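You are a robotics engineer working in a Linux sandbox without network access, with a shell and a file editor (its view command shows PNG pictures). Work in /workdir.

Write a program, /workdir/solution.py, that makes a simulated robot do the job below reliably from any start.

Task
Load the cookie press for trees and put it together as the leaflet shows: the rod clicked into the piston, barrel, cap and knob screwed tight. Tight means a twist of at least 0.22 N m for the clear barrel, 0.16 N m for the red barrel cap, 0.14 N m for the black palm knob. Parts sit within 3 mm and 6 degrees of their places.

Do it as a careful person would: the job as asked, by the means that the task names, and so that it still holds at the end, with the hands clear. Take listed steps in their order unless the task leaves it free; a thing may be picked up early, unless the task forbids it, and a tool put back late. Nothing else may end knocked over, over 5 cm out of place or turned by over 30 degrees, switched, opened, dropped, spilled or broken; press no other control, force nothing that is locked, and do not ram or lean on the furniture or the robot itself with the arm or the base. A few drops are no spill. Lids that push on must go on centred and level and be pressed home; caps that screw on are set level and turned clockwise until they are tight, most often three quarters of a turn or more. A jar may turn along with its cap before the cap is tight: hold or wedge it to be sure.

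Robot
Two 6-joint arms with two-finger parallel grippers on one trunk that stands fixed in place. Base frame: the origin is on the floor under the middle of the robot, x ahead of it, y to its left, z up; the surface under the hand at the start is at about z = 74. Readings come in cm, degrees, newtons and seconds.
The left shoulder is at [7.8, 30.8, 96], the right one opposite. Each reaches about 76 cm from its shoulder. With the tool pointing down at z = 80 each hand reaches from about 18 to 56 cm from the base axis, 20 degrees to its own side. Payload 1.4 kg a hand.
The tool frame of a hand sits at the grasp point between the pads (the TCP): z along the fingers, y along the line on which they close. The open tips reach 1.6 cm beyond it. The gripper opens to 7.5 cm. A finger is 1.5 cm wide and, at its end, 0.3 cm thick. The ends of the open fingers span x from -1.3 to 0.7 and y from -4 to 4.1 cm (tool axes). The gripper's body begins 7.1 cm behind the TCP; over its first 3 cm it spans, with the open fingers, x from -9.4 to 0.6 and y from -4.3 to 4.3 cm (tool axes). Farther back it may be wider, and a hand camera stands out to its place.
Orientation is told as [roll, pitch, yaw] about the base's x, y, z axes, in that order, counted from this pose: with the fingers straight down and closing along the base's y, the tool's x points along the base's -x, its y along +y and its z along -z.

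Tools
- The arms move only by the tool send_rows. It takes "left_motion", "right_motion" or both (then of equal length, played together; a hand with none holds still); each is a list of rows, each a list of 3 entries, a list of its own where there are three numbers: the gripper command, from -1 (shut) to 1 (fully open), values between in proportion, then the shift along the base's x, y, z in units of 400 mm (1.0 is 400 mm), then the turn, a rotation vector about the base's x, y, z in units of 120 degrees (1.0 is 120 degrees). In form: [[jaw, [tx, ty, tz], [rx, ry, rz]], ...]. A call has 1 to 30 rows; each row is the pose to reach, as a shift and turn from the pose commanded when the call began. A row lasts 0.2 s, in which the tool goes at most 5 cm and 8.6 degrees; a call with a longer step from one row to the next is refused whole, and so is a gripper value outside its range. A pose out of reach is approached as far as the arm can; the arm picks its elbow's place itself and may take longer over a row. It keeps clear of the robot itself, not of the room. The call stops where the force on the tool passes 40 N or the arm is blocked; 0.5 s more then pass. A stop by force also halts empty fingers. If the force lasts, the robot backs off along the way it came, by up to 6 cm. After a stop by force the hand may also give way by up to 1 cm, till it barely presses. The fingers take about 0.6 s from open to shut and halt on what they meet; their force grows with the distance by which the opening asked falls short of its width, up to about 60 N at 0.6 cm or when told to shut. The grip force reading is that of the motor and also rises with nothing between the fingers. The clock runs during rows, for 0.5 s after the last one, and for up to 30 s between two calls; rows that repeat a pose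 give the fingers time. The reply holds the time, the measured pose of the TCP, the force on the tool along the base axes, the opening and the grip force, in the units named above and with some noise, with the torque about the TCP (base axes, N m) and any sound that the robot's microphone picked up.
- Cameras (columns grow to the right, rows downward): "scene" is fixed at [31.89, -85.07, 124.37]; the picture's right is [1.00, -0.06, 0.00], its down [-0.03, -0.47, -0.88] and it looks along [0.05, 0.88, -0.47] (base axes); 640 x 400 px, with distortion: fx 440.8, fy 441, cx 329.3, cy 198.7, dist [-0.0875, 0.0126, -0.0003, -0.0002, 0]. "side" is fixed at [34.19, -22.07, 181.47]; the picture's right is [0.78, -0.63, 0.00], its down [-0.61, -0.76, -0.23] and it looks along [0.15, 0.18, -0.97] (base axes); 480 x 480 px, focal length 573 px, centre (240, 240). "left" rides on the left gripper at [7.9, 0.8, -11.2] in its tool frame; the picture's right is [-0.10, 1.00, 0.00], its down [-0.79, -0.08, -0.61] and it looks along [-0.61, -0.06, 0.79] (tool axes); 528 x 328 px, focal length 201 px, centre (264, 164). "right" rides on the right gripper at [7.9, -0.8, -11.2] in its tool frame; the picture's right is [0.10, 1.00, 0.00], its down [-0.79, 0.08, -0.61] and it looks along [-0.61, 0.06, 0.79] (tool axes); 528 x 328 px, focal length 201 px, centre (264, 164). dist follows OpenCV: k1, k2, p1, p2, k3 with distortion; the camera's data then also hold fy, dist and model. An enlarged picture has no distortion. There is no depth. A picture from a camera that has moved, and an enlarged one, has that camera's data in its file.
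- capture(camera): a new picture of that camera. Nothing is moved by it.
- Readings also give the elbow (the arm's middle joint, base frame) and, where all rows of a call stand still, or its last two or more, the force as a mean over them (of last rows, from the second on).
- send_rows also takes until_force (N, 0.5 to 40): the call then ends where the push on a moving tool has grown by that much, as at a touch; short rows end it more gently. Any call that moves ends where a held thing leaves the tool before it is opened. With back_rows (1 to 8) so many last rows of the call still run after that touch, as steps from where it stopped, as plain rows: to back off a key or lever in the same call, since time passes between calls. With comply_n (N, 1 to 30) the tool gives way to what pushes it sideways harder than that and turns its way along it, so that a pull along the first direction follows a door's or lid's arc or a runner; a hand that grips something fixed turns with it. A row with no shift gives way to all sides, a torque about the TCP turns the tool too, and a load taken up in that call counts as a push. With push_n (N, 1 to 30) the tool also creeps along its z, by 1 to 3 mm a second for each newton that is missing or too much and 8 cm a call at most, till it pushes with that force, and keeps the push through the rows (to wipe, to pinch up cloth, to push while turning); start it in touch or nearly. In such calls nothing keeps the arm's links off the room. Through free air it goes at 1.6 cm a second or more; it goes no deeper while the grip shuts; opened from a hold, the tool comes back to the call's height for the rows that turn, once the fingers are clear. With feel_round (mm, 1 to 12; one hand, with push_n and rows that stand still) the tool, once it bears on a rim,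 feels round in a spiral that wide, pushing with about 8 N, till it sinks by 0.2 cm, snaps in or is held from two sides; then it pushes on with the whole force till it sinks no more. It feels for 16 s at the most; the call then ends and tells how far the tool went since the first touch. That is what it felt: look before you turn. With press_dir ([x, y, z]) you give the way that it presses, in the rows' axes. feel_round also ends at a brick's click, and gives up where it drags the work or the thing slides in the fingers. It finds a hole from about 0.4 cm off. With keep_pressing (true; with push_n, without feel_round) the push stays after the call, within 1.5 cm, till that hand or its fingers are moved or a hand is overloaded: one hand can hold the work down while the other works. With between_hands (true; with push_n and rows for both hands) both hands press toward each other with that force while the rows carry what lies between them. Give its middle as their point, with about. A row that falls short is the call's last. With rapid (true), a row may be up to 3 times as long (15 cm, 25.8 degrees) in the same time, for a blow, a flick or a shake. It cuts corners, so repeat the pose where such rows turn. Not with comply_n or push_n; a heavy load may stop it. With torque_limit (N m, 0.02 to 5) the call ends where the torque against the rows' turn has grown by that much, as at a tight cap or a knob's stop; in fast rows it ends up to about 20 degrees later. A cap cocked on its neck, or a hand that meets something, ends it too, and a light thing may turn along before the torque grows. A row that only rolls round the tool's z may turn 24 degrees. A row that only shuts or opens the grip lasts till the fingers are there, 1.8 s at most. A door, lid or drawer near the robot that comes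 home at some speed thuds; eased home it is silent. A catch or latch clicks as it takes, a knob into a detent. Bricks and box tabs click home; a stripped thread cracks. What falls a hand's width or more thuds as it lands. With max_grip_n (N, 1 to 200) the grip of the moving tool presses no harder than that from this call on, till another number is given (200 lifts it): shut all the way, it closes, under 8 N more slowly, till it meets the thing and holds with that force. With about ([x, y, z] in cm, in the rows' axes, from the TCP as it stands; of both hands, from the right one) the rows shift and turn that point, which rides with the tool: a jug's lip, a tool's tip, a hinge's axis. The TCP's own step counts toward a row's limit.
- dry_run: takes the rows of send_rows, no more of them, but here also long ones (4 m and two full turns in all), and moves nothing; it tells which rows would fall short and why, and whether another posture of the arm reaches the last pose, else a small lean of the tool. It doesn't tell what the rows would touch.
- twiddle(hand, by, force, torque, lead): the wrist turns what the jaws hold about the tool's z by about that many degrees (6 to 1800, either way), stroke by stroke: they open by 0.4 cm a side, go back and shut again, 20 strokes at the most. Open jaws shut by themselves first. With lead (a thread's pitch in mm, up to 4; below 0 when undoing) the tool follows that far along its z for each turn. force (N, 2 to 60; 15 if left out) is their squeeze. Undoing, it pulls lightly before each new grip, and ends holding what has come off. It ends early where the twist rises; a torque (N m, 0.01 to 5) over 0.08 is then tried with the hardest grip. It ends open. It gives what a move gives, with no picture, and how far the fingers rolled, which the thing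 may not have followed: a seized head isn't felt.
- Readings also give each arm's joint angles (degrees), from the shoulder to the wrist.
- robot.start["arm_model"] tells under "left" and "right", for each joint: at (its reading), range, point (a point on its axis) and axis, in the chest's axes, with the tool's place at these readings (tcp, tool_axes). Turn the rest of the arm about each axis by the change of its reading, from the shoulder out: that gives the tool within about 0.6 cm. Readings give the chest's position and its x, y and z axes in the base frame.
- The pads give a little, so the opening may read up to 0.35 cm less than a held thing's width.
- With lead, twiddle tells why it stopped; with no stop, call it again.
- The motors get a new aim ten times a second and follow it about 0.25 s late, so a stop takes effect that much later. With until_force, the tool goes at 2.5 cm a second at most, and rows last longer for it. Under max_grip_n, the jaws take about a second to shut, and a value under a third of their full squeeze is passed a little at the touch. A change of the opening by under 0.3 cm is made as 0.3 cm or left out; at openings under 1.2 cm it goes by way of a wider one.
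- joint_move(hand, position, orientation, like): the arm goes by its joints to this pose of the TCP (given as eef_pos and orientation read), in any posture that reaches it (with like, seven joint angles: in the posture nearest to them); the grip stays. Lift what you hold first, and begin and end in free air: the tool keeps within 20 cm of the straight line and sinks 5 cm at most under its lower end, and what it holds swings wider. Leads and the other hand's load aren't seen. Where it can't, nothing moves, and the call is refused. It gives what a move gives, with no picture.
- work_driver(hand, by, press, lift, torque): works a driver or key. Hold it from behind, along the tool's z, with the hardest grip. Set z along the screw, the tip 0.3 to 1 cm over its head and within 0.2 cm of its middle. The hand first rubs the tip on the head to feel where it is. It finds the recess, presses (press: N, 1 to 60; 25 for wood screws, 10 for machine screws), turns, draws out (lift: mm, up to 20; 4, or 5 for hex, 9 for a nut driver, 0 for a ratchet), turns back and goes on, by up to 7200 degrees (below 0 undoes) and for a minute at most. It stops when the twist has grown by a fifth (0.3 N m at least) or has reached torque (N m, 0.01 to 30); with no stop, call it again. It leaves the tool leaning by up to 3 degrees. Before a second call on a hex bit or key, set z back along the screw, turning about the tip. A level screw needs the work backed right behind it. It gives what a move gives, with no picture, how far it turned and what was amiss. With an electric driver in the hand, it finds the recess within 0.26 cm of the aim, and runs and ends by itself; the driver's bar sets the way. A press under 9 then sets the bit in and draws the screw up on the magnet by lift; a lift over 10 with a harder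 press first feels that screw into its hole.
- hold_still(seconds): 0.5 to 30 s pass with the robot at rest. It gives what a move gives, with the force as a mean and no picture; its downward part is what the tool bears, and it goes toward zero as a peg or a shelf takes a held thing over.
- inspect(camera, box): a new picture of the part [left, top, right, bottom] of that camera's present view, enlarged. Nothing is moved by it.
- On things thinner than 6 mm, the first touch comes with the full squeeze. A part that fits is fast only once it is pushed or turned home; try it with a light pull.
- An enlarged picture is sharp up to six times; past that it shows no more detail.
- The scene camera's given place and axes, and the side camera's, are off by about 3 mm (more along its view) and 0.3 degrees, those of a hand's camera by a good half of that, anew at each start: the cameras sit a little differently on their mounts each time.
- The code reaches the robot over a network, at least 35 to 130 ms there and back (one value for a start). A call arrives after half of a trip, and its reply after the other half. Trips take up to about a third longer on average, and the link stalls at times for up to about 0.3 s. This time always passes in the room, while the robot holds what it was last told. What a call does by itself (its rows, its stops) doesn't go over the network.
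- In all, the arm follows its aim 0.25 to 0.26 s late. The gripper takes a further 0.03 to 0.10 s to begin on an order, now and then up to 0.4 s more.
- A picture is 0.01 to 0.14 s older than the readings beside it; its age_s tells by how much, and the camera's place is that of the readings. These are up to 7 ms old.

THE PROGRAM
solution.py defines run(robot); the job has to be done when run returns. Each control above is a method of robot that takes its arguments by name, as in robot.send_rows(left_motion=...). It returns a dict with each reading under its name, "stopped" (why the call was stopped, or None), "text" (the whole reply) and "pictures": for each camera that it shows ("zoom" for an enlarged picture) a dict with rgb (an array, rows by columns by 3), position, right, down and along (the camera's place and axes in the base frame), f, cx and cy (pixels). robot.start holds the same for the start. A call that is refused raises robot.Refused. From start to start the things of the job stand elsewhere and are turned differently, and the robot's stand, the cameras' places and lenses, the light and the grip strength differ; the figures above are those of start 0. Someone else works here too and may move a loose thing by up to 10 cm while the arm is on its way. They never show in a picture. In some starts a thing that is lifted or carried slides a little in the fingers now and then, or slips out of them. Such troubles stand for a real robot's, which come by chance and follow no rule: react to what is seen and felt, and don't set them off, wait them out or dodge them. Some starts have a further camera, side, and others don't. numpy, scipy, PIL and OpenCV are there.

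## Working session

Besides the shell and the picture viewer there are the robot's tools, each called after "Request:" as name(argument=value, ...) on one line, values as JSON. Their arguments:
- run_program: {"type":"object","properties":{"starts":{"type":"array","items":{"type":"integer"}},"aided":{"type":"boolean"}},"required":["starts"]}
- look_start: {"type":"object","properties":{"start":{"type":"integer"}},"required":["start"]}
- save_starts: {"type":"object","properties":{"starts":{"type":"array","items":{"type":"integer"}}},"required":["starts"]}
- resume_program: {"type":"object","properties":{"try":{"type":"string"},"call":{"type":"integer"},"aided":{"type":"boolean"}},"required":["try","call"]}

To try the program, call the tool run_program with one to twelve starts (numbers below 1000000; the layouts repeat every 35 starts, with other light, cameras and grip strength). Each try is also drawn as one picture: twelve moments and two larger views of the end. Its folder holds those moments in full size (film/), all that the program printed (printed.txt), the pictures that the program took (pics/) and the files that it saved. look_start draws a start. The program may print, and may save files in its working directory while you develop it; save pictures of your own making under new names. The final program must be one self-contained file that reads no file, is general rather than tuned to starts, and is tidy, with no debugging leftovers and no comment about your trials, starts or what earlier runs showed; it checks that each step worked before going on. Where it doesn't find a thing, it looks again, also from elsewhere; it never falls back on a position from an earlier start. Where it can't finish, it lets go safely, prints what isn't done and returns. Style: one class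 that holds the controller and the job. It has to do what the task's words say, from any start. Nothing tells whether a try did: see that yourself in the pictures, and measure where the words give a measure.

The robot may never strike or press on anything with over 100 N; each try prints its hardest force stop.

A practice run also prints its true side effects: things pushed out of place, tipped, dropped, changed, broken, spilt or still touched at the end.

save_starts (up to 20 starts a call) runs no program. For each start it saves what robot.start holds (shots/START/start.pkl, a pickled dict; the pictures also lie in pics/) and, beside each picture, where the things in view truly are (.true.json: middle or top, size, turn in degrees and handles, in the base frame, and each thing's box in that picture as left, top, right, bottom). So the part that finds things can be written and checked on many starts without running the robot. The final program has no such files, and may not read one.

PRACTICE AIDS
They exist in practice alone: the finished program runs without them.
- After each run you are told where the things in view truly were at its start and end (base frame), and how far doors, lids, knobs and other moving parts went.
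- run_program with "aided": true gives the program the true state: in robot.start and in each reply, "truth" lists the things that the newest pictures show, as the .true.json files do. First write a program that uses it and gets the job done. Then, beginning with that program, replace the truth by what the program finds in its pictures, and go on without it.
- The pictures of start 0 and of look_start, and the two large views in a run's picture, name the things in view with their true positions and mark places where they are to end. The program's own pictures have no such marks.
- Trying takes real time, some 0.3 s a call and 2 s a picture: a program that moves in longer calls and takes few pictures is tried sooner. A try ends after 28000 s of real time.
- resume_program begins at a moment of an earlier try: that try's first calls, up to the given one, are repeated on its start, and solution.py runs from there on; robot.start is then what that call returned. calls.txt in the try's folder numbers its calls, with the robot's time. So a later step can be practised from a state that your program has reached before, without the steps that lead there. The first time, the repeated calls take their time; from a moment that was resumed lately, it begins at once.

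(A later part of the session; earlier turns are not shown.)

View /workdir/runs/048_start46/film.png

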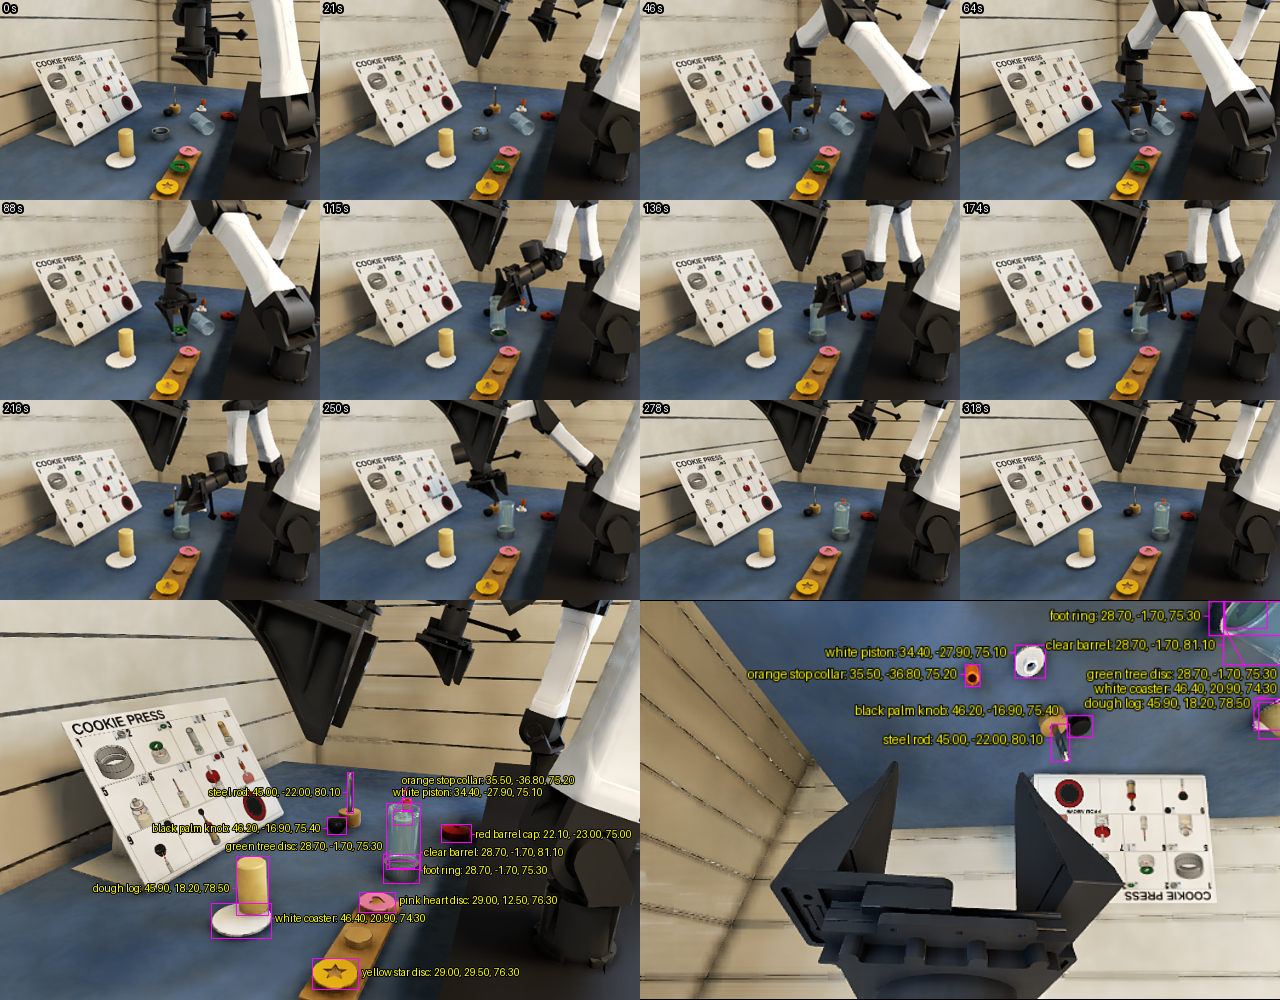

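```bash
cd /workdir; n=$(grep -n "STEP 3" runs/048_start46/log.txt | cut -d: -f1); tail -n +$n runs/048_start46/log.txt | grep -v STALE | cut -c1-190 | sed -n 1,175p
```

```text
STEP 3 screw the barrel tight t92 wall 3
  @87 scene leaflet sup 0.98 sur 1 m0.9 sh1.0 d[-0.   -0.    0.01] r[-0.   -0.04 -0.06] leaflet c[70.11 -2.11 87.31] tilt 60.1 0.03s
  @87 scene heart sup 0.88 sur 0 m1.0 sh1.0 d[-0.01  0.02 -0.  ] r[-0.03 -0.01  0.06] heart c[28.9  12.5  76.37] tilt 0.3 0.03s
  @87 scene dough sup 0.87 sur 1 m1.0 sh1.0 d[-0.01  0.02  0.01] r[0.03 0.02 0.04] dough c[45.84 18.14 78.52] tilt 0.1 0.03s
  @87 scene star sup 0.82 sur 0 m1.0 sh1.0 d[-0.01 -0.   -0.01] r[-0.03 -0.04  0.01] star c[29.01 29.48 76.37] tilt 0.2 0.08s
  @87 scene cap sup 0.77 sur 0 m0.7 sh1.0 d[-0.02 -0.01  0.  ] r[-0.01  0.02 -0.02] cap c[ 21.74 -22.97  75.06] tilt 0.1 0.03s
  @87 scene barrel sup 0.86 sur 0 m1.0 sh0.9 d[ 0.   -0.01  0.  ] r[-0.01 -0.01  0.06] barrel c[29.8  -8.11 76.58] tilt 90.1 0.03s
  @87 scene coaster sup 0.72 sur 1 m1.0 sh1.0 d[ 0.03 -0.03  0.  ] r[-0.   -0.03 -0.03] coaster c[46.36 20.7  74.35] tilt 0.3 0.07s
  @87 scene piston sup 0.70 sur 0 m1.0 sh1.0 d[-0.01 -0.    0.  ] r[-0.02  0.   -0.03] piston c[ 34.14 -27.87  75.1 ] tilt 0.2 0.03s
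  @87 scene collar sup 0.63 sur 1 m0.9 sh1.0 d[ 0.01  0.02 -0.01] r[ 0.01 -0.    0.02] collar c[ 35.16 -36.8   75.17] tilt 0.1 0.03s
  @87 scene ring sup 0.75 sur 1 m1.0 sh0.8 d[ 0.04 -0.05  0.01] r[ 0.02 -0.04  0.  ] ring c[35.04  1.97 75.34] tilt 0.1 0.03s
FETCH barrel
TAKE barrel right merit 8.9 tool z [ 0.23 -0.26 -0.94]
#88 t97 send l n12 j0.54 d[-9.59 34.43 25.5 ]  p [26.21, 37.57, 105.74] F [3.2, -0.5, 1.5] T [0.02, 0.03, 0.04] w 5.78 g 0.1  
#89 t98 send r n2 j0.88 d[0. 0. 0.]  p [26.62, -38.62, 107.0] F [0.5, -0.5, 0.6] T [-0.01, -0.02, 0.0] w 7.1 g 0.1  
#90 t101 send r n11 j0.88 d[  5.6   29.22 -24.61]  p [32.25, -9.35, 82.11] F [-2.7, -3.0, 1.2] T [0.05, -0.04, 0.03] w 7.1 g 0.1  
  @91 right cap sup 0.88 sur 8 m0.9 sh1.0 d[-1.03  0.14 -0.11] r[-0.01  0.53  0.  ] cap c[ 21.62 -22.95  75.07] tilt 0.1 0.08s
  @91 right barrel sup 0.82 sur 5 m1.0 sh1.0 d[-0.28  0.01 -0.08] r[0.05 0.16 0.42] barrel c[29.61 -8.11 76.58] tilt 89.9 0.09s
  @91 right ring sup 0.69 sur 17 m1.0 sh0.8 d[-0.05  0.14 -0.2 ] r[-0.59  0.45  0.16] ring c[34.92  2.01 75.34] tilt 0.2 0.07s
  @91 right disc sup 0.71 sur 4 m1.0 sh0.5 d[0.   0.03 0.1 ] r[ 0.16 -0.4  -0.02] disc c[34.91  2.07 75.44] tilt 2.4 0.03s
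  @92 right barrel sup 0.85 sur 11 m1.0 sh1.0 d[0.07 0.01 0.12] r[ 0.04 -0.03 -0.3 ] barrel c[29.67 -8.16 76.6 ] tilt 89.9 0.10s
  @93 scene barrel sup 0.83 sur 3 m1.0 sh1.0 d[-0.03  0.   -0.01] r[0.15 0.13 0.09] barrel c[29.63 -8.16 76.59] tilt 89.9 0.13s
#94 t104 send r n4 j0.88 d[-0.78  0.28 -3.83]  p [31.42, -9.16, 78.37] F [-0.5, -1.6, 0.2] T [0.07, -0.07, 0.0] w 7.1 g 0.0  
  @95 right barrel sup 0.84 sur 7 m1.0 sh1.0 d[-0.11 -0.05  0.15] r[ 0.01 -0.03 -0.12] barrel c[29.62 -8.18 76.59] tilt 89.9 0.11s
#96 t105 send r n4 j0.88 d[-0.08  0.04 -1.28]  p [31.49, -9.12, 77.03] F [-0.4, -0.9, 1.0] T [-0.03, 0.0, -0.03] w 7.1 g 0.0  
#97 t107 send r n2 j-1.00 d[0. 0. 0.] {'max_grip_n': 35} p [31.38, -9.16, 76.91] F [0.5, 0.1, -0.3] T [0.07, 0.04, 0.0] w 5.05 g 31.2  
#98 t109 send r n5 j-1.00 d[ 0.05 -0.02  5.03]  p [31.24, -9.25, 81.6] F [0.7, 0.7, -1.1] T [0.02, 0.03, 0.02] w 5.05 g 31.5  
  @99 right barrel sup 0.85 sur 2 m1.0 sh0.9 d[0.12 0.17 0.07] r[-0.06 -0.17 -0.29] barrel c[29.43 -8.14 81.32] tilt 89.9 0.10s
#100 t115 send r n25 j-1.00 d[ 2.83 12.29  7.6 ]  p [34.2, 2.96, 89.36] F [-0.4, -0.3, -1.8] T [0.09, -0.04, -0.04] w 5.05 g 31.3  
  @101 right barrel sup 0.67 sur 2 m1.0 sh0.9 d[-0.03 -0.03 -0.01] r[-0.33  0.2   0.01] barrel c[35.08  1.86 84.28] tilt 1.2 0.09s
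  @102 scene ring sup 0.86 sur 3 m1.0 sh0.9 d[ 0.02  0.09 -0.02] r[ 0.03 -0.12 -0.01] ring c[34.91  2.07 75.31] tilt 0.1 0.06s
  @103 scene barrel sup 0.75 sur 5 m1.0 sh0.8 d[ 0.5   0.03 -0.04] r[-0.82 -0.49  0.47] barrel c[35.54  1.91 84.24] tilt 1.8 0.08s
#104 t117 send r n3 j-1.00 d[-0.72 -0.01 -1.74]  p [33.43, 2.96, 87.47] F [-0.4, 0.2, -0.7] T [-0.05, 0.01, 0.0] w 5.05 g 31.0  
  @105 right barrel sup 0.69 sur 4 m1.0 sh0.8 d[-0.04 -0.04  0.01] r[-0.27  0.55 -0.02] barrel c[34.87  2.05 82.38] tilt 0.6 0.07s
  @106 scene ring sup 0.82 sur 0 m1.0 sh0.8 d[-0.01  0.02  0.  ] r[ 0.06 -0.05 -0.  ] ring c[34.9   2.05 75.31] tilt 0.0 0.07s
  @107 scene barrel sup 0.74 sur 3 m0.9 sh0.8 d[0.05 0.04 0.11] r[ 0.01 -0.53 -0.18] barrel c[34.89  2.07 82.48] tilt 0.4 0.09s
  @108 scene ring sup 0.82 sur 0 m1.0 sh0.8 d[-0.  0.  0.] r[ 0.03 -0.03 -0.  ] ring c[34.9   2.05 75.31] tilt 0.0 0.03s
#109 t118 send r n2 j-1.00 d[-0.01 -0.05 -0.37]  p [33.4, 2.93, 87.26] F [0.2, -0.1, -0.8] T [0.0, 0.01, 0.02] w 5.05 g 31.1  
  @110 right barrel sup 0.64 sur 14 m1.0 sh0.8 d[0.07 0.08 0.1 ] r[ 0.39 -0.75 -0.12] barrel c[34.88  2.08 82.35] tilt 0.8 0.09s
  @111 scene ring sup 0.86 sur 0 m1.0 sh0.8 d[-0.   -0.01  0.  ] r[ 0.02 -0.02 -0.  ] ring c[34.9   2.04 75.32] tilt 0.0 0.08s
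  @112 scene barrel sup 0.77 sur 4 m0.9 sh0.7 d[-0.05 -0.07 -0.05] r[0.07 0.61 0.01] barrel c[34.86  2.03 82.31] tilt 0.4 0.09s
  @113 scene ring sup 0.86 sur 0 m1.0 sh0.8 d[-0.  0.  0.] r[ 0.02 -0.01 -0.  ] ring c[34.89  2.04 75.32] tilt 0.0 0.03s
#114 t120 send r n2 j-1.00 d[ 0.06  0.04 -0.25]  p [33.33, 2.99, 87.0] F [-0.4, -0.6, 3.7] T [-0.19, 0.11, 0.02] w 5.05 g 30.9  
#115 t122 send r n2 j-1.00 d[0.14 0.   0.04]  p [33.56, 3.01, 86.99] F [-0.9, -2.0, 1.6] T [-0.09, 0.06, -0.04] w 5.05 g 30.7  
#116 t122 send r n2 j-1.00 d[-0.09 -0.02  0.05]  p [33.59, 2.97, 87.02] F [-0.2, 1.3, -2.6] T [0.08, -0.07, 0.0] w 5.05 g 30.5  
#117 t124 send r n2 j-1.00 d[-0.12  0.02  0.02]  p [33.44, 3.09, 87.0] F [-0.2, -1.2, 1.1] T [-0.09, -0.02, 0.01] w 5.05 g 31.1  
#118 t124 send r n2 j-1.00 d[ 0.03 -0.1   0.04]  p [33.53, 2.89, 86.99] F [0.9, 0.3, 0.9] T [-0.04, -0.01, 0.02] w 5.05 g 31.2  
#119 t126 send r n2 j-1.00 d[-0.06  0.1   0.05]  p [33.35, 3.0, 87.04] F [0.3, -0.7, -4.3] T [0.03, -0.06, 0.05] w 5.05 g 31.2  
#120 t127 send r n2 j-1.00 d[ 0.12 -0.01  0.  ]  p [33.51, 2.85, 87.01] F [-0.5, -0.4, -0.6] T [-0.01, -0.06, -0.03] w 5.05 g 31.4  
#121 t128 send r n2 j-1.00 d[-0.04  0.14  0.03]  p [33.43, 3.02, 87.0] F [0.1, -0.8, -0.3] T [0.02, -0.08, 0.01] w 5.05 g 31.3  
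#122 t129 send r n4 j-1.00 d[ 0.03 -0.04 -0.92]  p [33.71, 3.25, 87.0] F [-1.5, -1.0, 3.2] T [-0.2, 0.04, -0.02] w 5.05 g 30.8  
#123 t130 send r n4 j-1.00 d[-0.25 -0.27 -0.92]  p [33.76, 3.3, 86.96] F [-1.1, -2.1, 4.0] T [-0.17, 0.03, -0.05] w 5.05 g 31.0  
#124 t132 send r n4 j-1.00 d[-0.3  -0.32 -0.88]  p [33.75, 3.41, 86.88] F [-0.9, -0.5, 3.3] T [-0.18, 0.01, -0.04] w 5.05 g 31.0  
#125 t134 send r n4 j-1.00 d[-0.29 -0.43 -0.8 ]  p [33.76, 3.38, 86.86] F [-0.5, 0.3, 0.9] T [0.01, -0.07, -0.08] w 5.05 g 31.3  
#126 t135 send r n4 j-1.00 d[-0.3  -0.4  -0.78]  p [33.73, 3.34, 86.84] F [-0.4, 0.6, 3.3] T [0.0, -0.18, 0.01] w 5.05 g 30.6  
#127 t136 send r n4 j-1.00 d[-0.27 -0.36 -0.76]  p [33.59, 3.44, 86.76] F [0.9, 1.1, 4.0] T [0.03, -0.17, -0.02] w 5.05 g 30.4  
#128 t138 send r n4 j-1.00 d[-0.13 -0.47 -0.68]  p [33.66, 3.37, 86.73] F [-1.9, 0.3, 4.3] T [0.03, -0.1, -0.02] w 5.05 g 30.9  
WIGGLE barrel h 2.71
#129 t139 send r n4 j-1.00 d[1.65 2.59 5.22]  p [33.82, 3.55, 87.06] F [1.0, -0.2, -0.4] T [-0.04, -0.06, -0.01] w 5.05 g 31.0  
#130 t141 send r n5 j-1.00 d[-1.08 -1.36 -3.36]  p [33.76, 3.5, 86.81] F [-0.3, -0.3, 7.2] T [-0.23, 0.2, 0.0] w 5.05 g 30.8  
#131 t143 send r n9 j-1.00 d[0. 0. 0.]  p [33.66, 3.57, 86.85] F [0.2, -0.2, 4.8] T [-0.07, 0.1, 0.04] w 5.05 g 30.9  
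#132 t148 send r n20 j-1.00 d[0. 0. 0.]  p [33.69, 3.75, 86.86] F [1.4, 1.4, 3.0] T [0.15, -0.1, 0.09] w 5.05 g 31.0  
#133 t154 send r n29 j-1.00 d[0. 0. 0.]  p [33.72, 3.72, 86.85] F [1.8, 0.9, 3.2] T [0.03, 0.0, 0.02] w 5.05 g 30.4  
#134 t156 send r n4 j-1.00 d[1.14 1.71 3.48]  p [33.82, 3.72, 87.06] F [0.5, -0.2, 0.5] T [-0.04, -0.04, 0.03] w 5.05 g 30.7  
WIGGLED False h 3.03
#135 t157 send r n3 j-1.00 d[-0.32 -0.74  1.06]  p [33.15, 2.86, 87.18] F [0.8, 0.9, -2.6] T [0.04, -0.07, 0.01] w 5.05 g 30.5  
#136 t158 send r n2 j-1.00 d[0.34 0.11 0.34]  p [33.41, 2.85, 87.33] F [-0.8, -0.1, -1.5] T [0.04, -0.03, -0.01] w 5.05 g 30.8  
  @137 right barrel sup 0.74 sur 28 m1.0 sh0.8 d[0.09 0.12 0.14] r[-1.33  1.24 -0.01] barrel c[34.98  2.1  82.5 ] tilt 2.3 0.08s
  @138 scene ring sup 0.25 sur 2 m1.0 sh0.8 REJECT d[ 0.07 -0.02  0.  ] r[0.   0.06 0.  ] ring c[34.89  2.04 75.32] tilt 0.0 0.07s
  @139 scene ring sup 0.71 sur 13 m1.0 sh0.8 d[-0.38 -0.96 -0.02] r[-0.08  2.61  0.06] ring c[34.56  1.1  75.31] tilt 2.5 0.07s
  @140 scene barrel sup 0.75 sur 10 m0.8 sh0.8 d[-0.43 -0.18 -0.29] r[-0.35  1.01  0.06] barrel c[34.63  1.95 82.21] tilt 3.2 0.09s
  @141 scene ring sup 0.72 sur 1 m1.0 sh0.8 d[ 0.02 -0.06 -0.02] r[-0.09  0.13 -0.03] ring c[34.57  1.06 75.29] tilt 2.5 0.07s
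#142 t160 send r n3 j-1.00 d[-0.16 -1.11 -0.13]  p [33.26, 1.87, 87.33] F [-0.4, 0.1, -1.3] T [0.01, 0.03, -0.01] w 5.05 g 30.6  
  @143 right barrel sup 0.75 sur 3 m1.0 sh0.8 d[0.03 0.05 0.01] r[-0.13  0.11 -0.01] barrel c[34.72  1.24 82.29] tilt 0.2 0.08s
  @144 right ring sup 0.55 sur 21 m1.0 sh0.5 REJECT d[0.27 0.72 0.65] r[ 0.63 -1.   -0.26] ring c[34.57  1.06 75.29] tilt 2.5 0.05s
  @146 scene ring sup 0.82 sur 7 m1.0 sh0.8 d[ 0.18 -0.39  0.13] r[-0.03 -1.98  0.06] ring c[34.71  0.64 75.41] tilt 0.7 0.08s
  @147 scene barrel sup 0.81 sur 3 m0.9 sh0.8 d[-0.12 -0.11 -0.17] r[-0.06  0.26  0.01] barrel c[34.61  1.16 82.13] tilt 0.4 0.09s
  @148 scene ring sup 0.85 sur 1 m1.0 sh0.7 d[-0.02  0.08  0.05] r[-0.03 -0.14  0.01] ring c[34.69  0.71 75.44] tilt 0.6 0.07s
#149 t163 send r n2 j-1.00 d[ 0.08 -0.48  0.06]  p [33.31, 1.36, 87.16] F [1.2, 0.7, -0.7] T [0.0, 0.03, -0.01] w 5.05 g 30.6  
#150 t164 send r n2 j-1.00 d[0.01 0.05 0.21]  p [33.32, 1.33, 87.23] F [0.9, 0.9, -3.5] T [0.01, 0.01, -0.01] w 5.05 g 30.5  
#151 t165 send r n2 j-1.00 d[-0.02  0.07  0.12]  p [33.34, 1.3, 87.35] F [-0.7, -0.6, -3.6] T [0.05, -0.06, 0.03] w 5.05 g 30.7  
#152 t166 send r n2 j-1.00 d[-0.06  0.09 -0.02]  p [33.3, 1.44, 87.42] F [0.4, -0.6, -3.2] T [0.04, -0.03, -0.02] w 5.05 g 30.9  
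#153 t167 send r n4 j-1.00 d[-0.05 -0.06 -1.08]  p [33.43, 1.58, 87.11] F [-1.0, -0.6, 0.8] T [-0.06, 0.03, -0.01] w 5.05 g 30.4  
#154 t168 send r n4 j-1.00 d[-0.21 -0.21 -0.81]  p [33.41, 1.7, 87.11] F [-0.5, 0.3, 0.3] T [-0.14, 0.08, 0.01] w 5.05 g 31.0  
#155 t170 send r n4 j-1.00 d[-0.2  -0.34 -0.82]  p [33.4, 1.73, 87.06] F [0.4, 0.2, 1.8] T [-0.05, 0.01, -0.03] w 5.05 g 30.4  
#156 t171 send r n4 j-1.00 d[-0.2  -0.37 -0.78]  p [33.43, 1.67, 87.01] F [0.7, 1.1, 1.6] T [0.01, 0.03, 0.03] w 5.05 g 31.3  
#157 t173 send r n4 j-1.00 d[-0.23 -0.31 -0.74]  p [33.37, 1.77, 86.98] F [0.7, 0.4, -0.3] T [0.0, -0.03, 0.07] w 5.05 g 30.6  
#158 t174 send r n4 j-1.00 d[-0.18 -0.42 -0.71]  p [33.35, 1.63, 86.91] F [-0.3, -0.2, 4.1] T [-0.09, 0.16, -0.07] w 5.05 g 30.4  
WIGGLE barrel h 2.74
#159 t176 send r n4 j-1.00 d[0.84 1.63 3.36]  p [33.35, 1.74, 87.08] F [-1.0, -0.5, 0.4] T [-0.01, -0.06, 0.05] w 5.05 g 30.8  
#160 t177 send r n5 j-1.00 d[-1.22 -1.3  -3.46]  p [33.2, 1.82, 86.9] F [1.1, -0.1, 4.0] T [-0.17, 0.16, 0.02] w 5.05 g 31.4  
#161 t180 send r n9 j-1.00 d[0. 0. 0.]  p [33.24, 1.85, 86.87] F [0.8, -0.1, 3.7] T [-0.1, 0.01, 0.05] w 5.05 g 30.0  
#162 t184 send r n20 j-1.00 d[0. 0. 0.]  p [33.23, 1.9, 86.88] F [2.5, 1.3, 2.2] T [0.09, -0.06, 0.1] w 5.05 g 30.9  
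#163 t191 send r n29 j-1.00 d[0. 0. 0.]  p [33.24, 1.88, 86.9] F [2.9, 1.0, 1.2] T [0.09, -0.01, 0.05] w 5.05 g 30.4  
#164 t192 send r n4 j-1.00 d[1.11 1.55 3.45]  p [33.39, 1.86, 87.07] F [-0.1, -0.5, 3.1] T [-0.09, 0.05, 0.04] w 5.05 g 30.3  
WIGGLED False h 2.92
#165 t193 send r n3 j-1.00 d[-0.17 -0.52  1.2 ]  p [32.8, 1.28, 87.22] F [0.3, 0.9, -2.2] T [0.0, -0.05, 0.03] w 5.05 g 30.6  
#166 t194 send r n2 j-1.00 d[0.4  0.05 0.43]  p [32.99, 1.36, 87.59] F [1.5, 0.9, -3.4] T [0.02, 0.08, -0.02] w 5.05 g 30.9  
  @167 right barrel sup 0.74 sur 16 m1.0 sh0.8 d[-0.1  -0.11  0.  ] r[-1.21  1.07 -0.  ] barrel c[34.51  0.76 82.62] tilt 1.9 0.08s
  @168 scene ring sup 0.19 sur 2 m1.0 sh0.8 REJECT d[ 0.01 -0.01 -0.03] r[ 0.    0.13 -0.01] ring c[34.69  0.71 75.44] tilt 0.6 0.06s
  @169 scene ring sup 0.74 sur 9 m1.0 sh0.8 d[-0.34 -1.24 -0.01] r[ 0.14  1.45 -0.07] ring c[34.38 -0.51 75.44] tilt 2.0 0.08s
  @170 scene barrel sup 0.80 sur 9 m0.9 sh0.8 d[-0.29 -0.08 -0.11] r[-0.19  0.85  0.24] barrel c[34.29  0.68 82.5 ] tilt 2.6 0.09s
  @171 scene ring sup 0.72 sur 0 m1.0 sh0.8 d[ 0.02 -0.06 -0.03] r[ 0.    0.04 -0.01] ring c[34.4  -0.56 75.41] tilt 2.0 0.06s
#172 t197 send r n3 j-1.00 d[ 0.04 -1.43 -0.31]  p [33.11, -0.04, 87.38] F [0.0, 0.8, 0.2] T [-0.01, 0.03, 0.0] w 5.05 g 30.8  
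#173 t198 send r n2 j-1.00 d[-0.13 -0.04 -0.11]  p [32.91, -0.06, 87.13] F [0.6, 0.3, -4.7] T [0.07, -0.05, 0.04] w 5.05 g 31.3  
  @174 right barrel sup 0.77 sur 5 m1.0 sh0.8 d[-0.04 -0.05  0.01] r[-0.15  0.07  0.01] barrel c[34.46 -0.6  82.12] tilt 0.3 0.09s
  @175 right ring sup 0.59 sur 6 m1.0 sh0.4 d[0.12 0.37 0.36] r[ 0.19 -0.43 -0.3 ] ring c[34.33 -0.36 75.52] tilt 2.0 0.06s
  @176 scene barrel sup 0.79 sur 6 m0.9 sh0.8 d[ 0.07 -0.05  0.04] r[ 0.17 -0.03 -0.12] barrel c[34.39 -0.79 81.9 ] tilt 0.6 0.08s
  @177 scene ring sup 0.66 sur 43 m1.0 sh0.8 REJECT d[-0.15 -0.13  0.01] r[ 0.13 -0.6  -0.15] ring c[34.39 -0.36 75.54] tilt 2.0 0.07s
#178 t200 send r n2 j-1.00 d[0.01 0.4  0.41]  p [33.05, 0.14, 87.52] F [-0.3, -0.8, 1.1] T [-0.06, 0.04, 0.02] w 5.05 g 30.4  
#179 t201 send r n2 j-1.00 d[-0.05  0.14  0.02]  p [33.01, 0.27, 87.53] F [0.4, -0.8, 0.1] T [0.02, -0.04, 0.02] w 5.05 g 30.3  
#180 t202 send r n4 j-1.00 d[-0.06  0.   -0.98]  p [33.09, 0.42, 87.11] F [-0.2, -2.1, 3.0] T [-0.14, 0.09, 0.01] w 5.05 g 30.9  
#181 t203 send r n3 j-1.00 d[-0.16 -0.17 -0.6 ]  p [33.1, 0.49, 87.15] F [-0.7, -0.7, -1.5] T [-0.05, 0.07, -0.03] w 5.05 g 30.8  
#182 t204 send r n3 j-1.00 d[-0.18 -0.25 -0.66]  p [33.12, 0.46, 87.09] F [0.6, -0.6, -0.3] T [-0.03, 0.02, 0.02] w 5.05 g 30.4  
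#183 t206 send r n3 j-1.00 d[-0.21 -0.22 -0.61]  p [33.02, 0.46, 87.03] F [-0.7, -1.4, 5.5] T [-0.23, 0.17, 0.08] w 5.05 g 31.0  
WIGGLE barrel h 2.66
#184 t207 send r n3 j-1.00 d[0.27 0.62 1.35]  p [33.13, 0.46, 87.16] F [-0.1, 0.3, -0.1] T [-0.08, 0.0, 0.02] w 5.05 g 30.7  
#185 t209 send r n5 j-1.00 d[-1.07 -1.29 -3.46]  p [32.98, 0.62, 86.96] F [-0.2, -0.1, 1.0] T [-0.01, 0.16, 0.01] w 5.05 g 30.7  
#186 t211 send r n9 j-1.00 d[0. 0. 0.]  p [33.03, 0.6, 86.94] F [1.1, 1.1, 2.4] T [0.05, 0.0, -0.03] w 5.05 g 30.8  
#187 t216 send r n20 j-1.00 d[0. 0. 0.]  p [33.04, 0.62, 86.89] F [0.9, -0.2, 3.7] T [0.17, -0.06, 0.03] w 5.05 g 30.4  
#188 t222 send r n29 j-1.00 d[0. 0. 0.]  p [33.08, 0.66, 86.88] F [1.8, 1.1, 3.4] T [0.12, 0.02, 0.02] w 5.05 g 30.4  
#189 t223 send r n4 j-1.00 d[1.13 1.49 3.31]  p [33.14, 0.66, 87.09] F [-1.1, 0.1, -1.8] T [0.01, -0.01, 0.02] w 5.05 g 30.8  
WIGGLED False h 2.77
#190 t225 send r n3 j-1.00 d[-0.16 -0.46  1.36]  p [32.57, 0.08, 87.34] F [0.9, 0.8, -5.6] T [0.08, -0.04, 0.03] w 5.02 g 30.3  
TROUBLE the barrel does not go in | insert:1827 < set_on_thread:2095 < screw_on:2136
#191 t226 send r n2 j-1.00 d[-0.35 -0.12 -0.9 ]  p [32.47, 0.17, 87.19] F [0.3, -0.5, 1.4] T [-0.01, 0.01, 0.02] w 5.02 g 30.4  
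#192 t227 send l n2 j1.00 d[0. 0. 0.]  p [26.14, 37.51, 105.73] F [-0.5, 0.2, -0.8] T [0.01, -0.05, -0.02] w 7.46 g 0.0  
#193 t228 send r n3 j-1.00 d[ 0.02 -0.    2.08]  p [32.23, -0.03, 88.47] F [0.4, 0.9, -3.0] T [0.02, -0.02, 0.03] w 5.02 g 30.4  
  @194 scene leaflet sup 0.98 sur 0 m0.9 sh1.0 d[-0.01  0.01  0.01] r[ 0.   -0.02 -0.04] leaflet c[69.99 -2.25 87.31] tilt 60.1 0.03s
  @194 scene heart sup 0.88 sur 0 m1.0 sh1.0 d[-0.    0.02  0.  ] r[-0.02 -0.01  0.06] heart c[28.81 12.49 76.37] tilt 0.3 0.03s
  @194 scene dough sup 0.85 sur 0 m1.0 sh1.0 d[-0.01  0.02  0.01] r[0.04 0.01 0.04] dough c[45.76 18.08 78.52] tilt 0.0 0.03s
  @194 scene star sup 0.81 sur 0 m1.0 sh1.0 d[ 0.  0. -0.] r[-0.03 -0.04 -0.  ] star c[28.96 29.47 76.37] tilt 0.3 0.09s
  @194 scene cap sup 0.78 sur 0 m0.7 sh1.0 d[-0.02 -0.01  0.  ] r[-0.02  0.01  0.01] cap c[ 21.56 -22.97  75.06] tilt 0.1 0.03s
  @194 scene knob sup 0.72 sur 1 m1.0 sh1.0 d[-0.02  0.04 -0.01] r[ 0.03  0.01 -0.04] knob c[ 45.75 -16.97  75.42] tilt 0.0 0.03s
  @194 scene coaster sup 0.71 sur 2 m1.0 sh1.0 d[ 0.02 -0.06 -0.  ] r[-0.01 -0.02 -0.04] coaster c[46.3  20.58 74.35] tilt 0.3 0.08s
  @194 scene piston sup 0.76 sur 0 m0.9 sh0.9 d[-0.    0.01 -0.  ] r[-0.02 -0.   -0.01] piston c[ 33.95 -27.91  75.1 ] tilt 0.2 0.03s
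  @194 scene holder sup 0.83 sur 0 m0.6 sh0.7 d[-0.03 -0.01 -0.  ] r[-0.    0.01 -0.03] holder c[ 44.53 -22.16  75.49] tilt 0.2 0.03s
  @194 scene rod sup 0.68 sur 2 m1.0 sh0.8 d[-0.07 -0.02 -0.  ] r[ 0.   -0.   -0.26] rod c[ 44.88 -22.92  80.09] tilt 9.8 0.03s
  @194 scene ring sup 0.22 sur 0 m1.0 sh0.7 REJECT d[-0.01  0.01 -0.  ] r[ 0.   -0.    0.02] ring c[34.39 -0.36 75.54] tilt 2.0 0.03s
  @195 scene ring sup 0.15 sur 1 m1.0 sh0.7 REJECT d[-0.01  0.05 -0.01] r[-0.03  0.03  0.06] ring c[34.39 -0.36 75.54] tilt 2.0 0.08s
  @196 scene ring sup 0.38 sur 14 m1.0 sh0.7 REJECT d[-1.55 -0.4   0.07] r[-0.01  1.64  0.07] ring c[34.39 -0.36 75.54] tilt 2.0 0.08s
FORGET ring lose
FETCH barrel
#199 t233 send r n7 j-1.00 d[ 1.16 -0.25  0.39]  p [33.37, -0.14, 89.22] F [-2.2, -0.9, -0.1] T [-0.03, 0.03, -0.08] w 5.02 g 30.3  
  @200 right barrel sup 0.61 sur 6 m1.0 sh0.7 d[-0.03 -0.05  0.03] r[-0.18  0.04  0.  ] barrel c[34.39 -0.1  84.81] tilt 1.9 0.08s
  @201 scene ring sup 0.36 sur 12 m1.0 sh0.9 REJECT d[ 0.03 -0.32  0.06] r[-1.38 -0.57  0.19] ring c[34.39 -0.36 75.54] tilt 2.0 0.08s
  @202 scene ring sup 0.36 sur 6 m1.0 sh1.0 REJECT d[-0.01 -0.18  0.14] r[-1.56 -0.66  0.41] ring c[34.39 -0.36 75.54] tilt 2.0 0.09s
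  @203 scene ring sup 0.68 sur 11 m1.0 sh0.7 REJECT d[ 1.6  -5.56  0.2 ] r[-0.67 -0.46  0.19] ring c[34.39 -0.36 75.54] tilt 2.0 0.09s
FORGET ring lose
TROUBLE the ring is not where it was | check:1517 < insert:1819 < set_on_thread:2095 < screw_on:2136
#204 t235 send l n2 j1.00 d[0. 0. 0.]  p [26.15, 37.51, 105.74] F [-0.5, -0.4, -0.5] T [0.03, -0.03, 0.06] w 7.46 g 0.0  
  @205 left  dough sup 0.83 sur 1 m1.0 sh1.0 d[-0.1  -0.08  0.02] r[-0.17  0.06  0.25] dough c[45.75 18.08 78.52] tilt 0.1 0.07s
  @205 left  coaster sup 0.90 sur 7 m0.9 sh0.8 d[-0.1   0.2   0.08] r[ 0.18 -0.06 -0.14] coaster c[46.26 20.63 74.36] tilt 0.3 0.06s
  @205 left  leaflet sup 0.96 sur 5 m0.9 sh0.7 d[ 0.   -0.01 -0.15] r[0.01 0.22 0.01] leaflet c[69.95 -2.23 87.31] tilt 60.0 0.02s
  @205 left  star sup 0.92 sur 4 m1.0 sh0.5 d[ 0.09 -0.1  -0.04] r[-0.05 -0.01  0.02] star c[28.99 29.44 76.36] tilt 0.3 0.05s
  @205 left  heart sup 0.95 sur 2 m1.0 sh0.4 d[ 0.04 -0.07  0.02] r[-0.06  0.03  0.13] heart c[28.83 12.45 76.37] tilt 0.3 0.04s
  @207 right dough sup 0.79 sur 4 m1.0 sh1.0 d[-0.06  0.25  0.44] r[ 0.4  -0.27  0.5 ] dough c[45.76 18.03 78.52] tilt 0.1 0.07s
  @207 right heart sup 0.75 sur 13 m0.2 sh0.9 d[-0.23 -0.02  0.15] r[ 0.3   0.47 -0.86] heart c[28.77 12.43 76.37] tilt 0.2 0.06s
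  @207 right coaster sup 0.71 sur 7 m0.6 sh0.8 d[0.05 0.03 0.07] r[-0.11 -0.15 -1.02] coaster c[46.3  20.65 74.37] tilt 0.4 0.05s
  @210 scene leaflet sup 0.98 sur 0 m0.9 sh1.0 d[0.02 0.01 0.  ] r[ 0.01 -0.03 -0.02] leaflet c[69.96 -2.26 87.3 ] tilt 60.0 0.03s
  @210 scene heart sup 0.88 sur 2 m1.0 sh1.0 d[ 0.04  0.04 -0.  ] r[-0.02 -0.02  0.01] heart c[28.79 12.46 76.37] tilt 0.3 0.02s
  @210 scene dough sup 0.85 sur 1 m1.0 sh1.0 d[-0.02  0.02  0.  ] r[ 0.03 -0.    0.08] dough c[45.8  17.98 78.48] tilt 0.1 0.03s
  @210 scene star sup 0.81 sur 1 m1.0 sh1.0 d[-0.02  0.   -0.01] r[-0.03 -0.04  0.02] star c[28.97 29.45 76.36] tilt 0.3 0.08s
  @210 scene cap sup 0.76 sur 0 m0.7 sh1.0 d[-0.01 -0.01  0.  ] r[-0.02  0.01 -0.02] cap c[ 21.54 -22.97  75.07] tilt 0.1 0.03s
  @210 scene coaster sup 0.71 sur 3 m1.0 sh1.0 d[-0.01 -0.07 -0.  ] r[-0.01 -0.01 -0.05] coaster c[46.28 20.6  74.37] tilt 0.4 0.07s
  @210 scene piston sup 0.69 sur 0 m1.0 sh1.0 d[-0.   -0.03  0.  ] r[-0.01 -0.   -0.01] piston c[ 33.92 -27.95  75.1 ] tilt 0.2 0.03s
  @210 scene knob sup 0.69 sur 0 m1.0 sh1.0 d[-0.01 -0.   -0.  ] r[ 0.02  0.02 -0.04] knob c[ 45.72 -16.98  75.41] tilt 0.1 0.03s
  @210 scene holder sup 0.81 sur 0 m0.3 sh0.8 d[-0.02  0.01 -0.  ] r[ 0.   -0.01  0.03] holder c[ 44.49 -22.16  75.49] tilt 0.2 0.03s
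  @210 scene collar sup 0.64 sur 1 m0.9 sh1.0 d[ 0.    0.03 -0.  ] r[0.01 0.01 0.02] collar c[ 34.93 -36.84  75.17] tilt 0.1 0.03s
  @211 scene ring sup 0.78 sur 8 m1.0 sh0.3 d[0.79 1.03 0.6 ] r[-2.26  1.32 -0.17] ring c[35.82 -5.93 75.89] tilt 2.6 0.08s
FETCH ring
TAKE ring right merit 10.9 tool z [-0.28 -0.   -0.96]
#212 t241 send r n2 j1.00 d[0. 0. 0.]  p [33.45, -0.09, 89.53] F [0.1, -0.1, -1.4] T [0.0, 0.03, -0.05] w 7.49 g 0.0  
#213 t246 send r n23 j1.00 d[ 2.51 -4.22 -7.54]  p [36.44, -4.21, 87.69] F [1.3, 0.2, -0.1] T [0.0, 0.02, -0.03] w 7.49 g 0.1 stopped in row 23 (right hand): the force on the tool passed its
#214 t247 hold r  {'seconds': 1} p [36.43, -4.2, 87.67] F [0.3, -0.4, -0.4] T [0.06, 0.01, -0.02] w 7.49 g 0.1  
```

```bash
cd /workdir; cat src/p4_core.py
```

```text
# ---------------------------------------------------------------- the controller and the job

class CookiePress:
    """Finds the parts, keeps track of them and puts the press together with both arms."""

    def __init__(self, robot):
        self.robot = robot
        self.cov = np.zeros((0, 0))
        self.table = np.zeros(GRID.shape[:2], bool)
        self.fallen, self.last_seen = set(), {}
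        self.unproven = {}  # things that have been seen from one place only, and that place
        self.random, self.variety = np.random.default_rng(0), 0  # to plan otherwise after a failure
        self.barrel_top = np.zeros(3)  # the way its upper end points, once that has been felt
        self.site, self.turns_left = None, {}
        self.arms, self.frames = {}, {}
        for hand in HANDS:
            arm = arm_geometry(robot.start["arm_model"][hand], robot.start["chest position"])
            arm.error, arm.slot = ARM_TYPICAL.copy(), self.new_slot(ARM_SPREAD)
            arm.angles, arm.jaw, arm.held = None, 1.0, None
            self.arms[hand] = arm
        self.note(robot.start)
        for arm in self.arms.values():
            arm.aim = arm.angles
        for camera, picture in robot.start["pictures"].items():
            view = as_view(picture)
            if camera in HANDS:
                mount = compose(invert(self.arms[camera].read), view.pose)
                self.add(camera + " camera", camera, mount, [0.18] * 3 + [0.2 * DEG] * 3)
            else:
                self.add(camera + " camera", None, view.pose, [0.4] * 3 + [0.3 * DEG] * 3)
            frame = self.frames[camera + " camera"]
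            frame.mount, frame.view = frame.pose, view

    # ---- the filter

    def new_slot(self, spread):
        size = len(self.cov)
        self.cov = np.pad(self.cov, (0, len(spread)))
        self.cov[size:, size:] = np.diag(np.square(spread))
        return slice(size, len(self.cov))

    def add(self, name, parent, pose, spread):
        """Starts to track a frame afresh; its pose and spread are given in its parent's frame."""
        slot = self.frames[name].slot if name in self.frames else self.new_slot(spread)
        self.cov[slot], self.cov[:, slot] = 0, 0
        self.frames[name] = Record(parent=parent, pose=pose, slot=slot, shape=SHAPES.get(name))
        self.loosen(name, spread)

    def forget(self, name):
        """Stops tracking a thing."""
        self.attach(name, None)
        self.frames[name].shape = None

    def lose(self, name):
        """A thing is no longer where it was thought to be, but it is likely to be near."""
        if name not in self.unproven:
            self.last_seen[name] = self.pose(name)[0]
        self.forget(name)

    def loosen(self, name, spread):
        slot = self.frames[name].slot
        self.cov[slot, slot] += np.diag(np.square(spread))

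    def locate(self, name):
        """A frame's pose in the room, and how small changes of the filter's state move it."""
        jacobian = np.zeros((6, len(self.cov)))
        if name is None:
            return (np.zeros(3), np.eye(3)), jacobian
        if name in HANDS:
            arm = self.arms[name]
            pose, jacobian[:, arm.slot] = true_tool(arm, arm.angles)
            return pose, jacobian
        frame = self.frames[name]
        base, jacobian = self.locate(frame.parent)
        pose = compose(base, frame.pose)
        jacobian = lever(pose[0] - base[0]) @ jacobian
        jacobian[:, frame.slot] += both(base[1])
        return pose, jacobian

    def pose(self, name):
        return self.locate(name)[0]

    def root(self, name):
        """The part at the bottom of a part's stack, or the hand that holds that stack."""
        parent = self.frames[name].parent if name in self.frames else None
        return self.root(parent) if parent else name

    def bottom(self, name):
        """The part at the bottom of a part's stack."""
        parent = self.frames[name].parent
        return self.bottom(parent) if parent in SHAPES else name

    def relation(self, name, other):
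        """How the filter's state moves a frame against another one, in the room's axes."""
        (pose, jacobian), (base, base_jacobian) = self.locate(name), self.locate(other)
        return jacobian - lever(pose[0] - base[0]) @ base_jacobian

    def attach(self, name, parent):
        """From now on the frame moves with this parent."""
        frame, base = self.frames[name], self.pose(parent)
        change = np.eye(len(self.cov))
        change[frame.slot] = both(base[1].T) @ self.relation(name, parent)
        frame.pose, frame.parent = compose(invert(base), self.pose(name)), parent
        self.cov = change @ self.cov @ change.T

    def correct(self, rows, values, noise):
        """Takes in the measurement that rows times the state's error comes to these values."""
        gain = np.linalg.solve(rows @ self.cov @ rows.T + noise, rows @ self.cov).T
        self.cov = self.cov - gain @ rows @ self.cov
        self.cov = (self.cov + self.cov.T) / 2
        change = gain @ values
        for arm in self.arms.values():
            arm.error += change[arm.slot]
        for frame in self.frames.values():
            frame.pose = nudged(frame.pose, change[frame.slot])

    def note(self, reply):
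        """Keeps a reply's readings; the play in an arm that has moved is partly new."""
        self.reading = reply
        for hand, arm in self.arms.items():
            R = Rotation.from_euler("xyz", reply[hand + "_orientation"], degrees=True).as_matrix()
            arm.read = np.array(reply[hand + "_eef_pos"], float), R @ TOOL_DOWN
            arm.opening = reply[hand + "_gripper_width"]
            arm.force = np.array(reply[hand + "_contact_force"], float)
            arm.torque = np.array(reply[hand + "_wrist_torque"], float)
            angles, before = solve_joints(arm, *arm.read)[0], arm.angles
            moved = 0 if before is None else abs(angles - before).max()
            if moved > 0.15 * DEG:
                play = arm.slot.start + np.arange(12, 18)
                kept = 0.92 * np.exp(-moved / (20 * DEG))
                arm.error[12:18] *= kept
                self.cov[play] *= kept
                self.cov[:, play] *= kept
                self.cov[play, play] += (1 - kept ** 2) * PLAY ** 2
            arm.angles = angles

    # ---- looking

    def parts(self):
        """The things whose places are known."""
        return [name for name, frame in self.frames.items() if frame.shape
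                and (self.root(name) in HANDS or self.frames[self.root(name)].shape)]

    def stack(self, name):
        """A part and all that is joined to it."""
        return [other for other in self.parts() if self.root(other) == self.root(name)]

    def hidden(self, eye, points, name):
        """Which points other parts or the robot hide from the eye."""
        covered = pierced(TRUNK_BLOCK, points, eye)
        for other in self.parts():
            if other != name:
                p, R = self.pose(other)
                covered |= blocked(SHAPES[other], (points - p) @ R, (eye - p) @ R)
        for hand, arm in self.arms.items():
            p, R = self.pose(hand)
            local, local_eye = (points - p) @ R, (eye - p) @ R
            covered |= pierced(PALM, local, local_eye) | pierced(WRIST, local, local_eye)
            for mirror in ([1, 1, 1], [1, -1, 1]):
                inner = [0, arm.opening / 2, 0]
                covered |= pierced(FINGER, local * mirror - inner, local_eye * mirror - inner)
            joints = linkage(arm, arm.angles).points
            covered |= grazed(np.linspace(joints[:4], joints[1:5], 7).reshape(-1, 3), 4.5, points, eye)
        return covered

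    def snap(self, camera, edges=None):
        """A new picture, whole or of a window, placed where its camera truly is."""
        if edges is None:
            picture = self.robot.capture(camera=camera)["pictures"][camera]
        else:
            picture = self.robot.inspect(camera=camera, box=edges)["pictures"]["zoom"]
        view = as_view(picture)
        view.camera = camera + " camera"
        if camera in HANDS:
            read = compose(view.pose, invert(self.frames[view.camera].mount))
            self.arms[camera].angles = solve_joints(self.arms[camera], *read)[0]
        view.pose = self.pose(view.camera)
        return view

    def close_up(self, camera, name):
        """An enlarged picture of a part, or None if the camera can't see enough of it."""
        view, pose = self.frames[camera + " camera"].view, self.pose(name)
        view.pose = self.pose(camera + " camera")
        edges = visible_outline(view, SHAPES[name], pose,
                                lambda points: self.hidden(view.pose[0], points, name), 120)
        if edges.share < 0.35:
            return None
        relation, model = self.relation(name, camera + " camera"), edge_model(view, edges, pose)
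        motion = model.motion[..., :6] @ relation
        margin = 2 + 2.5 * np.sqrt(dot(motion @ self.cov, motion).mean(0))
        return self.snap(camera, window(view, model.pixels, margin))

    def fit(self, view, name):
        """How well a thing fits a picture near its expected place; None if it is out of sight."""
        view.pose, relation = self.pose(view.camera), self.relation(name, view.camera)
        return fit_outline(view, SHAPES[name], self.pose(name), relation @ self.cov @ relation.T,
                           lambda points: self.hidden(view.pose[0], points, name))

    def measure(self, view, name):
        """Corrects the filter by a thing in a picture. False if the picture does not show it
        where it should, None if it is out of sight."""
        fit = self.fit(view, name)
        if fit is None:
            return None
        if fit.support < 0.43 + fit.surprise / 100 + fit.doubt / 20 or name == "disc" and fit.match < 0.2:
            return False
        eye, root = view.pose[0], self.root(name)
        rows, values, noise = as_measurement(fit, self.pose(name)[0] - eye)
        self.correct(rows @ self.relation(name, view.camera), values, noise)
        if np.linalg.norm(self.unproven.get(root, eye) - eye) > 5:
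            del self.unproven[root]
        return True

    def look(self, camera, name):
        view = self.close_up(camera, name)
        return view and self.measure(view, name)

    # ---- moving

    def play(self, hand, poses, start, **options):
        """Sends tool poses, as the arm reads them, as rows counted from the start pose.
        False if the arm is stopped or falls short."""
        arm = self.arms[hand]
        while poses:
            rows = []
            for p, R in poses[:30]:
                shift, spin = (p - start[0]) / 40, turn_vector(R @ start[1].T) / (120 * DEG)
                if np.linalg.norm(spin) > 1.4:
                    break
                rows.append([float(arm.jaw), shift.tolist(), spin.tolist()])
            self.note(self.robot.send_rows(**{hand + "_motion": rows}, **options))
            done = self.mind_aim(hand, [start] + poses[:len(rows)])
            self.mind_load(hand)
            if not done:
                return False
            start, poses = poses[len(rows) - 1], poses[len(rows):]
        return True

    def mind_aim(self, hand, poses):
        """Keeps account of where the arm is told to be. False if it has not got through the poses."""
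        arm, start, end = self.arms[hand], poses[0], poses[-1]
        short = re.search(r"out of reach.*?row (\d+).*?short by ([\d.]+) cm", self.reading["text"])
        if short:
            before, end = poses[int(short[1]) - 1:int(short[1]) + 1]
            end = blend(end, before, min(float(short[2]) / np.linalg.norm(end[0] - before[0] + 1e-6), 1))
        told = linkage(arm, arm.aim)
        arm.aim = solve_joints(arm, told.p + end[0] - start[0], end[1] @ start[1].T @ told.R)[0]
        if self.reading["stopped"]:
            arm.aim = arm.angles
        give = pressing(arm, arm.angles, -UP) - arm.angles
        if (arm.aim - arm.angles) @ (give / GIVE) / (give @ (give / GIVE)) > arm.force[2] + 12:
            arm.aim = arm.angles + arm.force[2] * give  # an overload has made the robot give up its push
        return not (short or self.reading["stopped"])

    def mind_load(self, hand):
        """Notices when a part has left the fingers."""
        arm = self.arms[hand]
        if arm.held and self.reading["stopped"]:
            self.note(self.robot.hold_still(seconds=1))
        if arm.held and arm.opening < 0.75 * arm.width:
            name, arm.held = arm.held, None
            self.lose(name)
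            self.fallen.add(name)
            raise Trouble(f"the {name} slipped out of the {hand} hand")

    def follow(self, hand, path, pace, **options):
        """Goes through closely spaced joint readings by about pace cm a row. False if stopped."""
        arm = self.arms[hand]
        chain = linkage(arm, path)
        start = chain.p[0], chain.R[0]
        turns = np.linalg.norm(turn_vector(chain.R[1:] @ chain.R[:-1].transpose(0, 2, 1)), axis=1)
        steps = np.maximum(np.linalg.norm(np.diff(chain.p, axis=0), axis=1) / pace, turns / (7.5 * DEG))
        progress = np.r_[0, np.cumsum(steps + 1e-9)]
        rows = np.arange(int(progress[-1] + 2.5))
        speed = np.minimum(np.minimum(rows + 1, rows[::-1] + 1) / 2.2, 1)
        marks = np.cumsum(speed) / speed.sum() * progress[-1]
        chain = linkage(arm, np.stack([np.interp(marks, progress, a) for a in path.T], 1))
        return self.play(hand, list(zip(chain.p, chain.R)), start, **options)

    def line(self, hand, start, goal, count=12):
        """Joint readings along the straight way between two true poses."""
        p, R = zip(*(blend(start, goal, share) for share in np.linspace(0, 1, count)))
        return within_reach(self.arms[hand], np.array(p), np.array(R))

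    def glide(self, hand, goal, pace=2.0, **options):
        return self.follow(hand, self.line(hand, self.pose(hand), goal), pace, **options)

    def shift(self, hand, by, pace=2.0, **options):
        return self.glide(hand, shifted(self.pose(hand), by), pace, **options)

    def settle(self, hand, goal, tolerance, vertical=0.4):
        """Works against the joints' friction till the tool is at the goal, or above it if it bears
        on something. Its height counts less."""
        for _ in range(10):
            miss = goal[0] - self.pose(hand)[0]
            if self.arms[hand].force[2] > 5:
                goal = shifted(goal, (0.1 - miss[2]) * UP)
                self.relax(hand)
            elif np.linalg.norm(miss * [1, 1, vertical]) < tolerance:
                break
            self.glide(hand, goal)

    def relax(self, hand):
        """Takes back whatever the arm has been told beyond the place where it is."""
        arm = self.arms[hand]
        if arm.force[2] > 12:
            self.play(hand, [arm.read], arm.read)
        for limit in (0.8, 1.5, 1.5):
            before, slack = arm.angles, arm.angles - arm.aim
            if abs(slack).max() > limit * DEG:
                self.follow(hand, np.linspace(arm.aim, before, 6), 2.5)
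                if (arm.angles - before) @ slack > 0.7 * slack @ slack:
                    arm.aim = arm.angles  # the arm has come along, so it was not pressing

    def push(self, hand, force):
        """Presses straight down with about this force until the hand is relaxed."""
        arm = self.arms[hand]
        return self.follow(hand, np.linspace(arm.aim, pressing(arm, arm.angles, -force * UP), 6), 1.5)

    def set_jaw(self, hand, opening, force=None):
        """Opens or shuts the fingers where the hand stands."""
        arm = self.arms[hand]
        arm.jaw = 2 * min(opening, FULL_OPENING) / FULL_OPENING - 1
        self.play(hand, [arm.read] * 2, arm.read, **({"max_grip_n": force} if force else {}))
```

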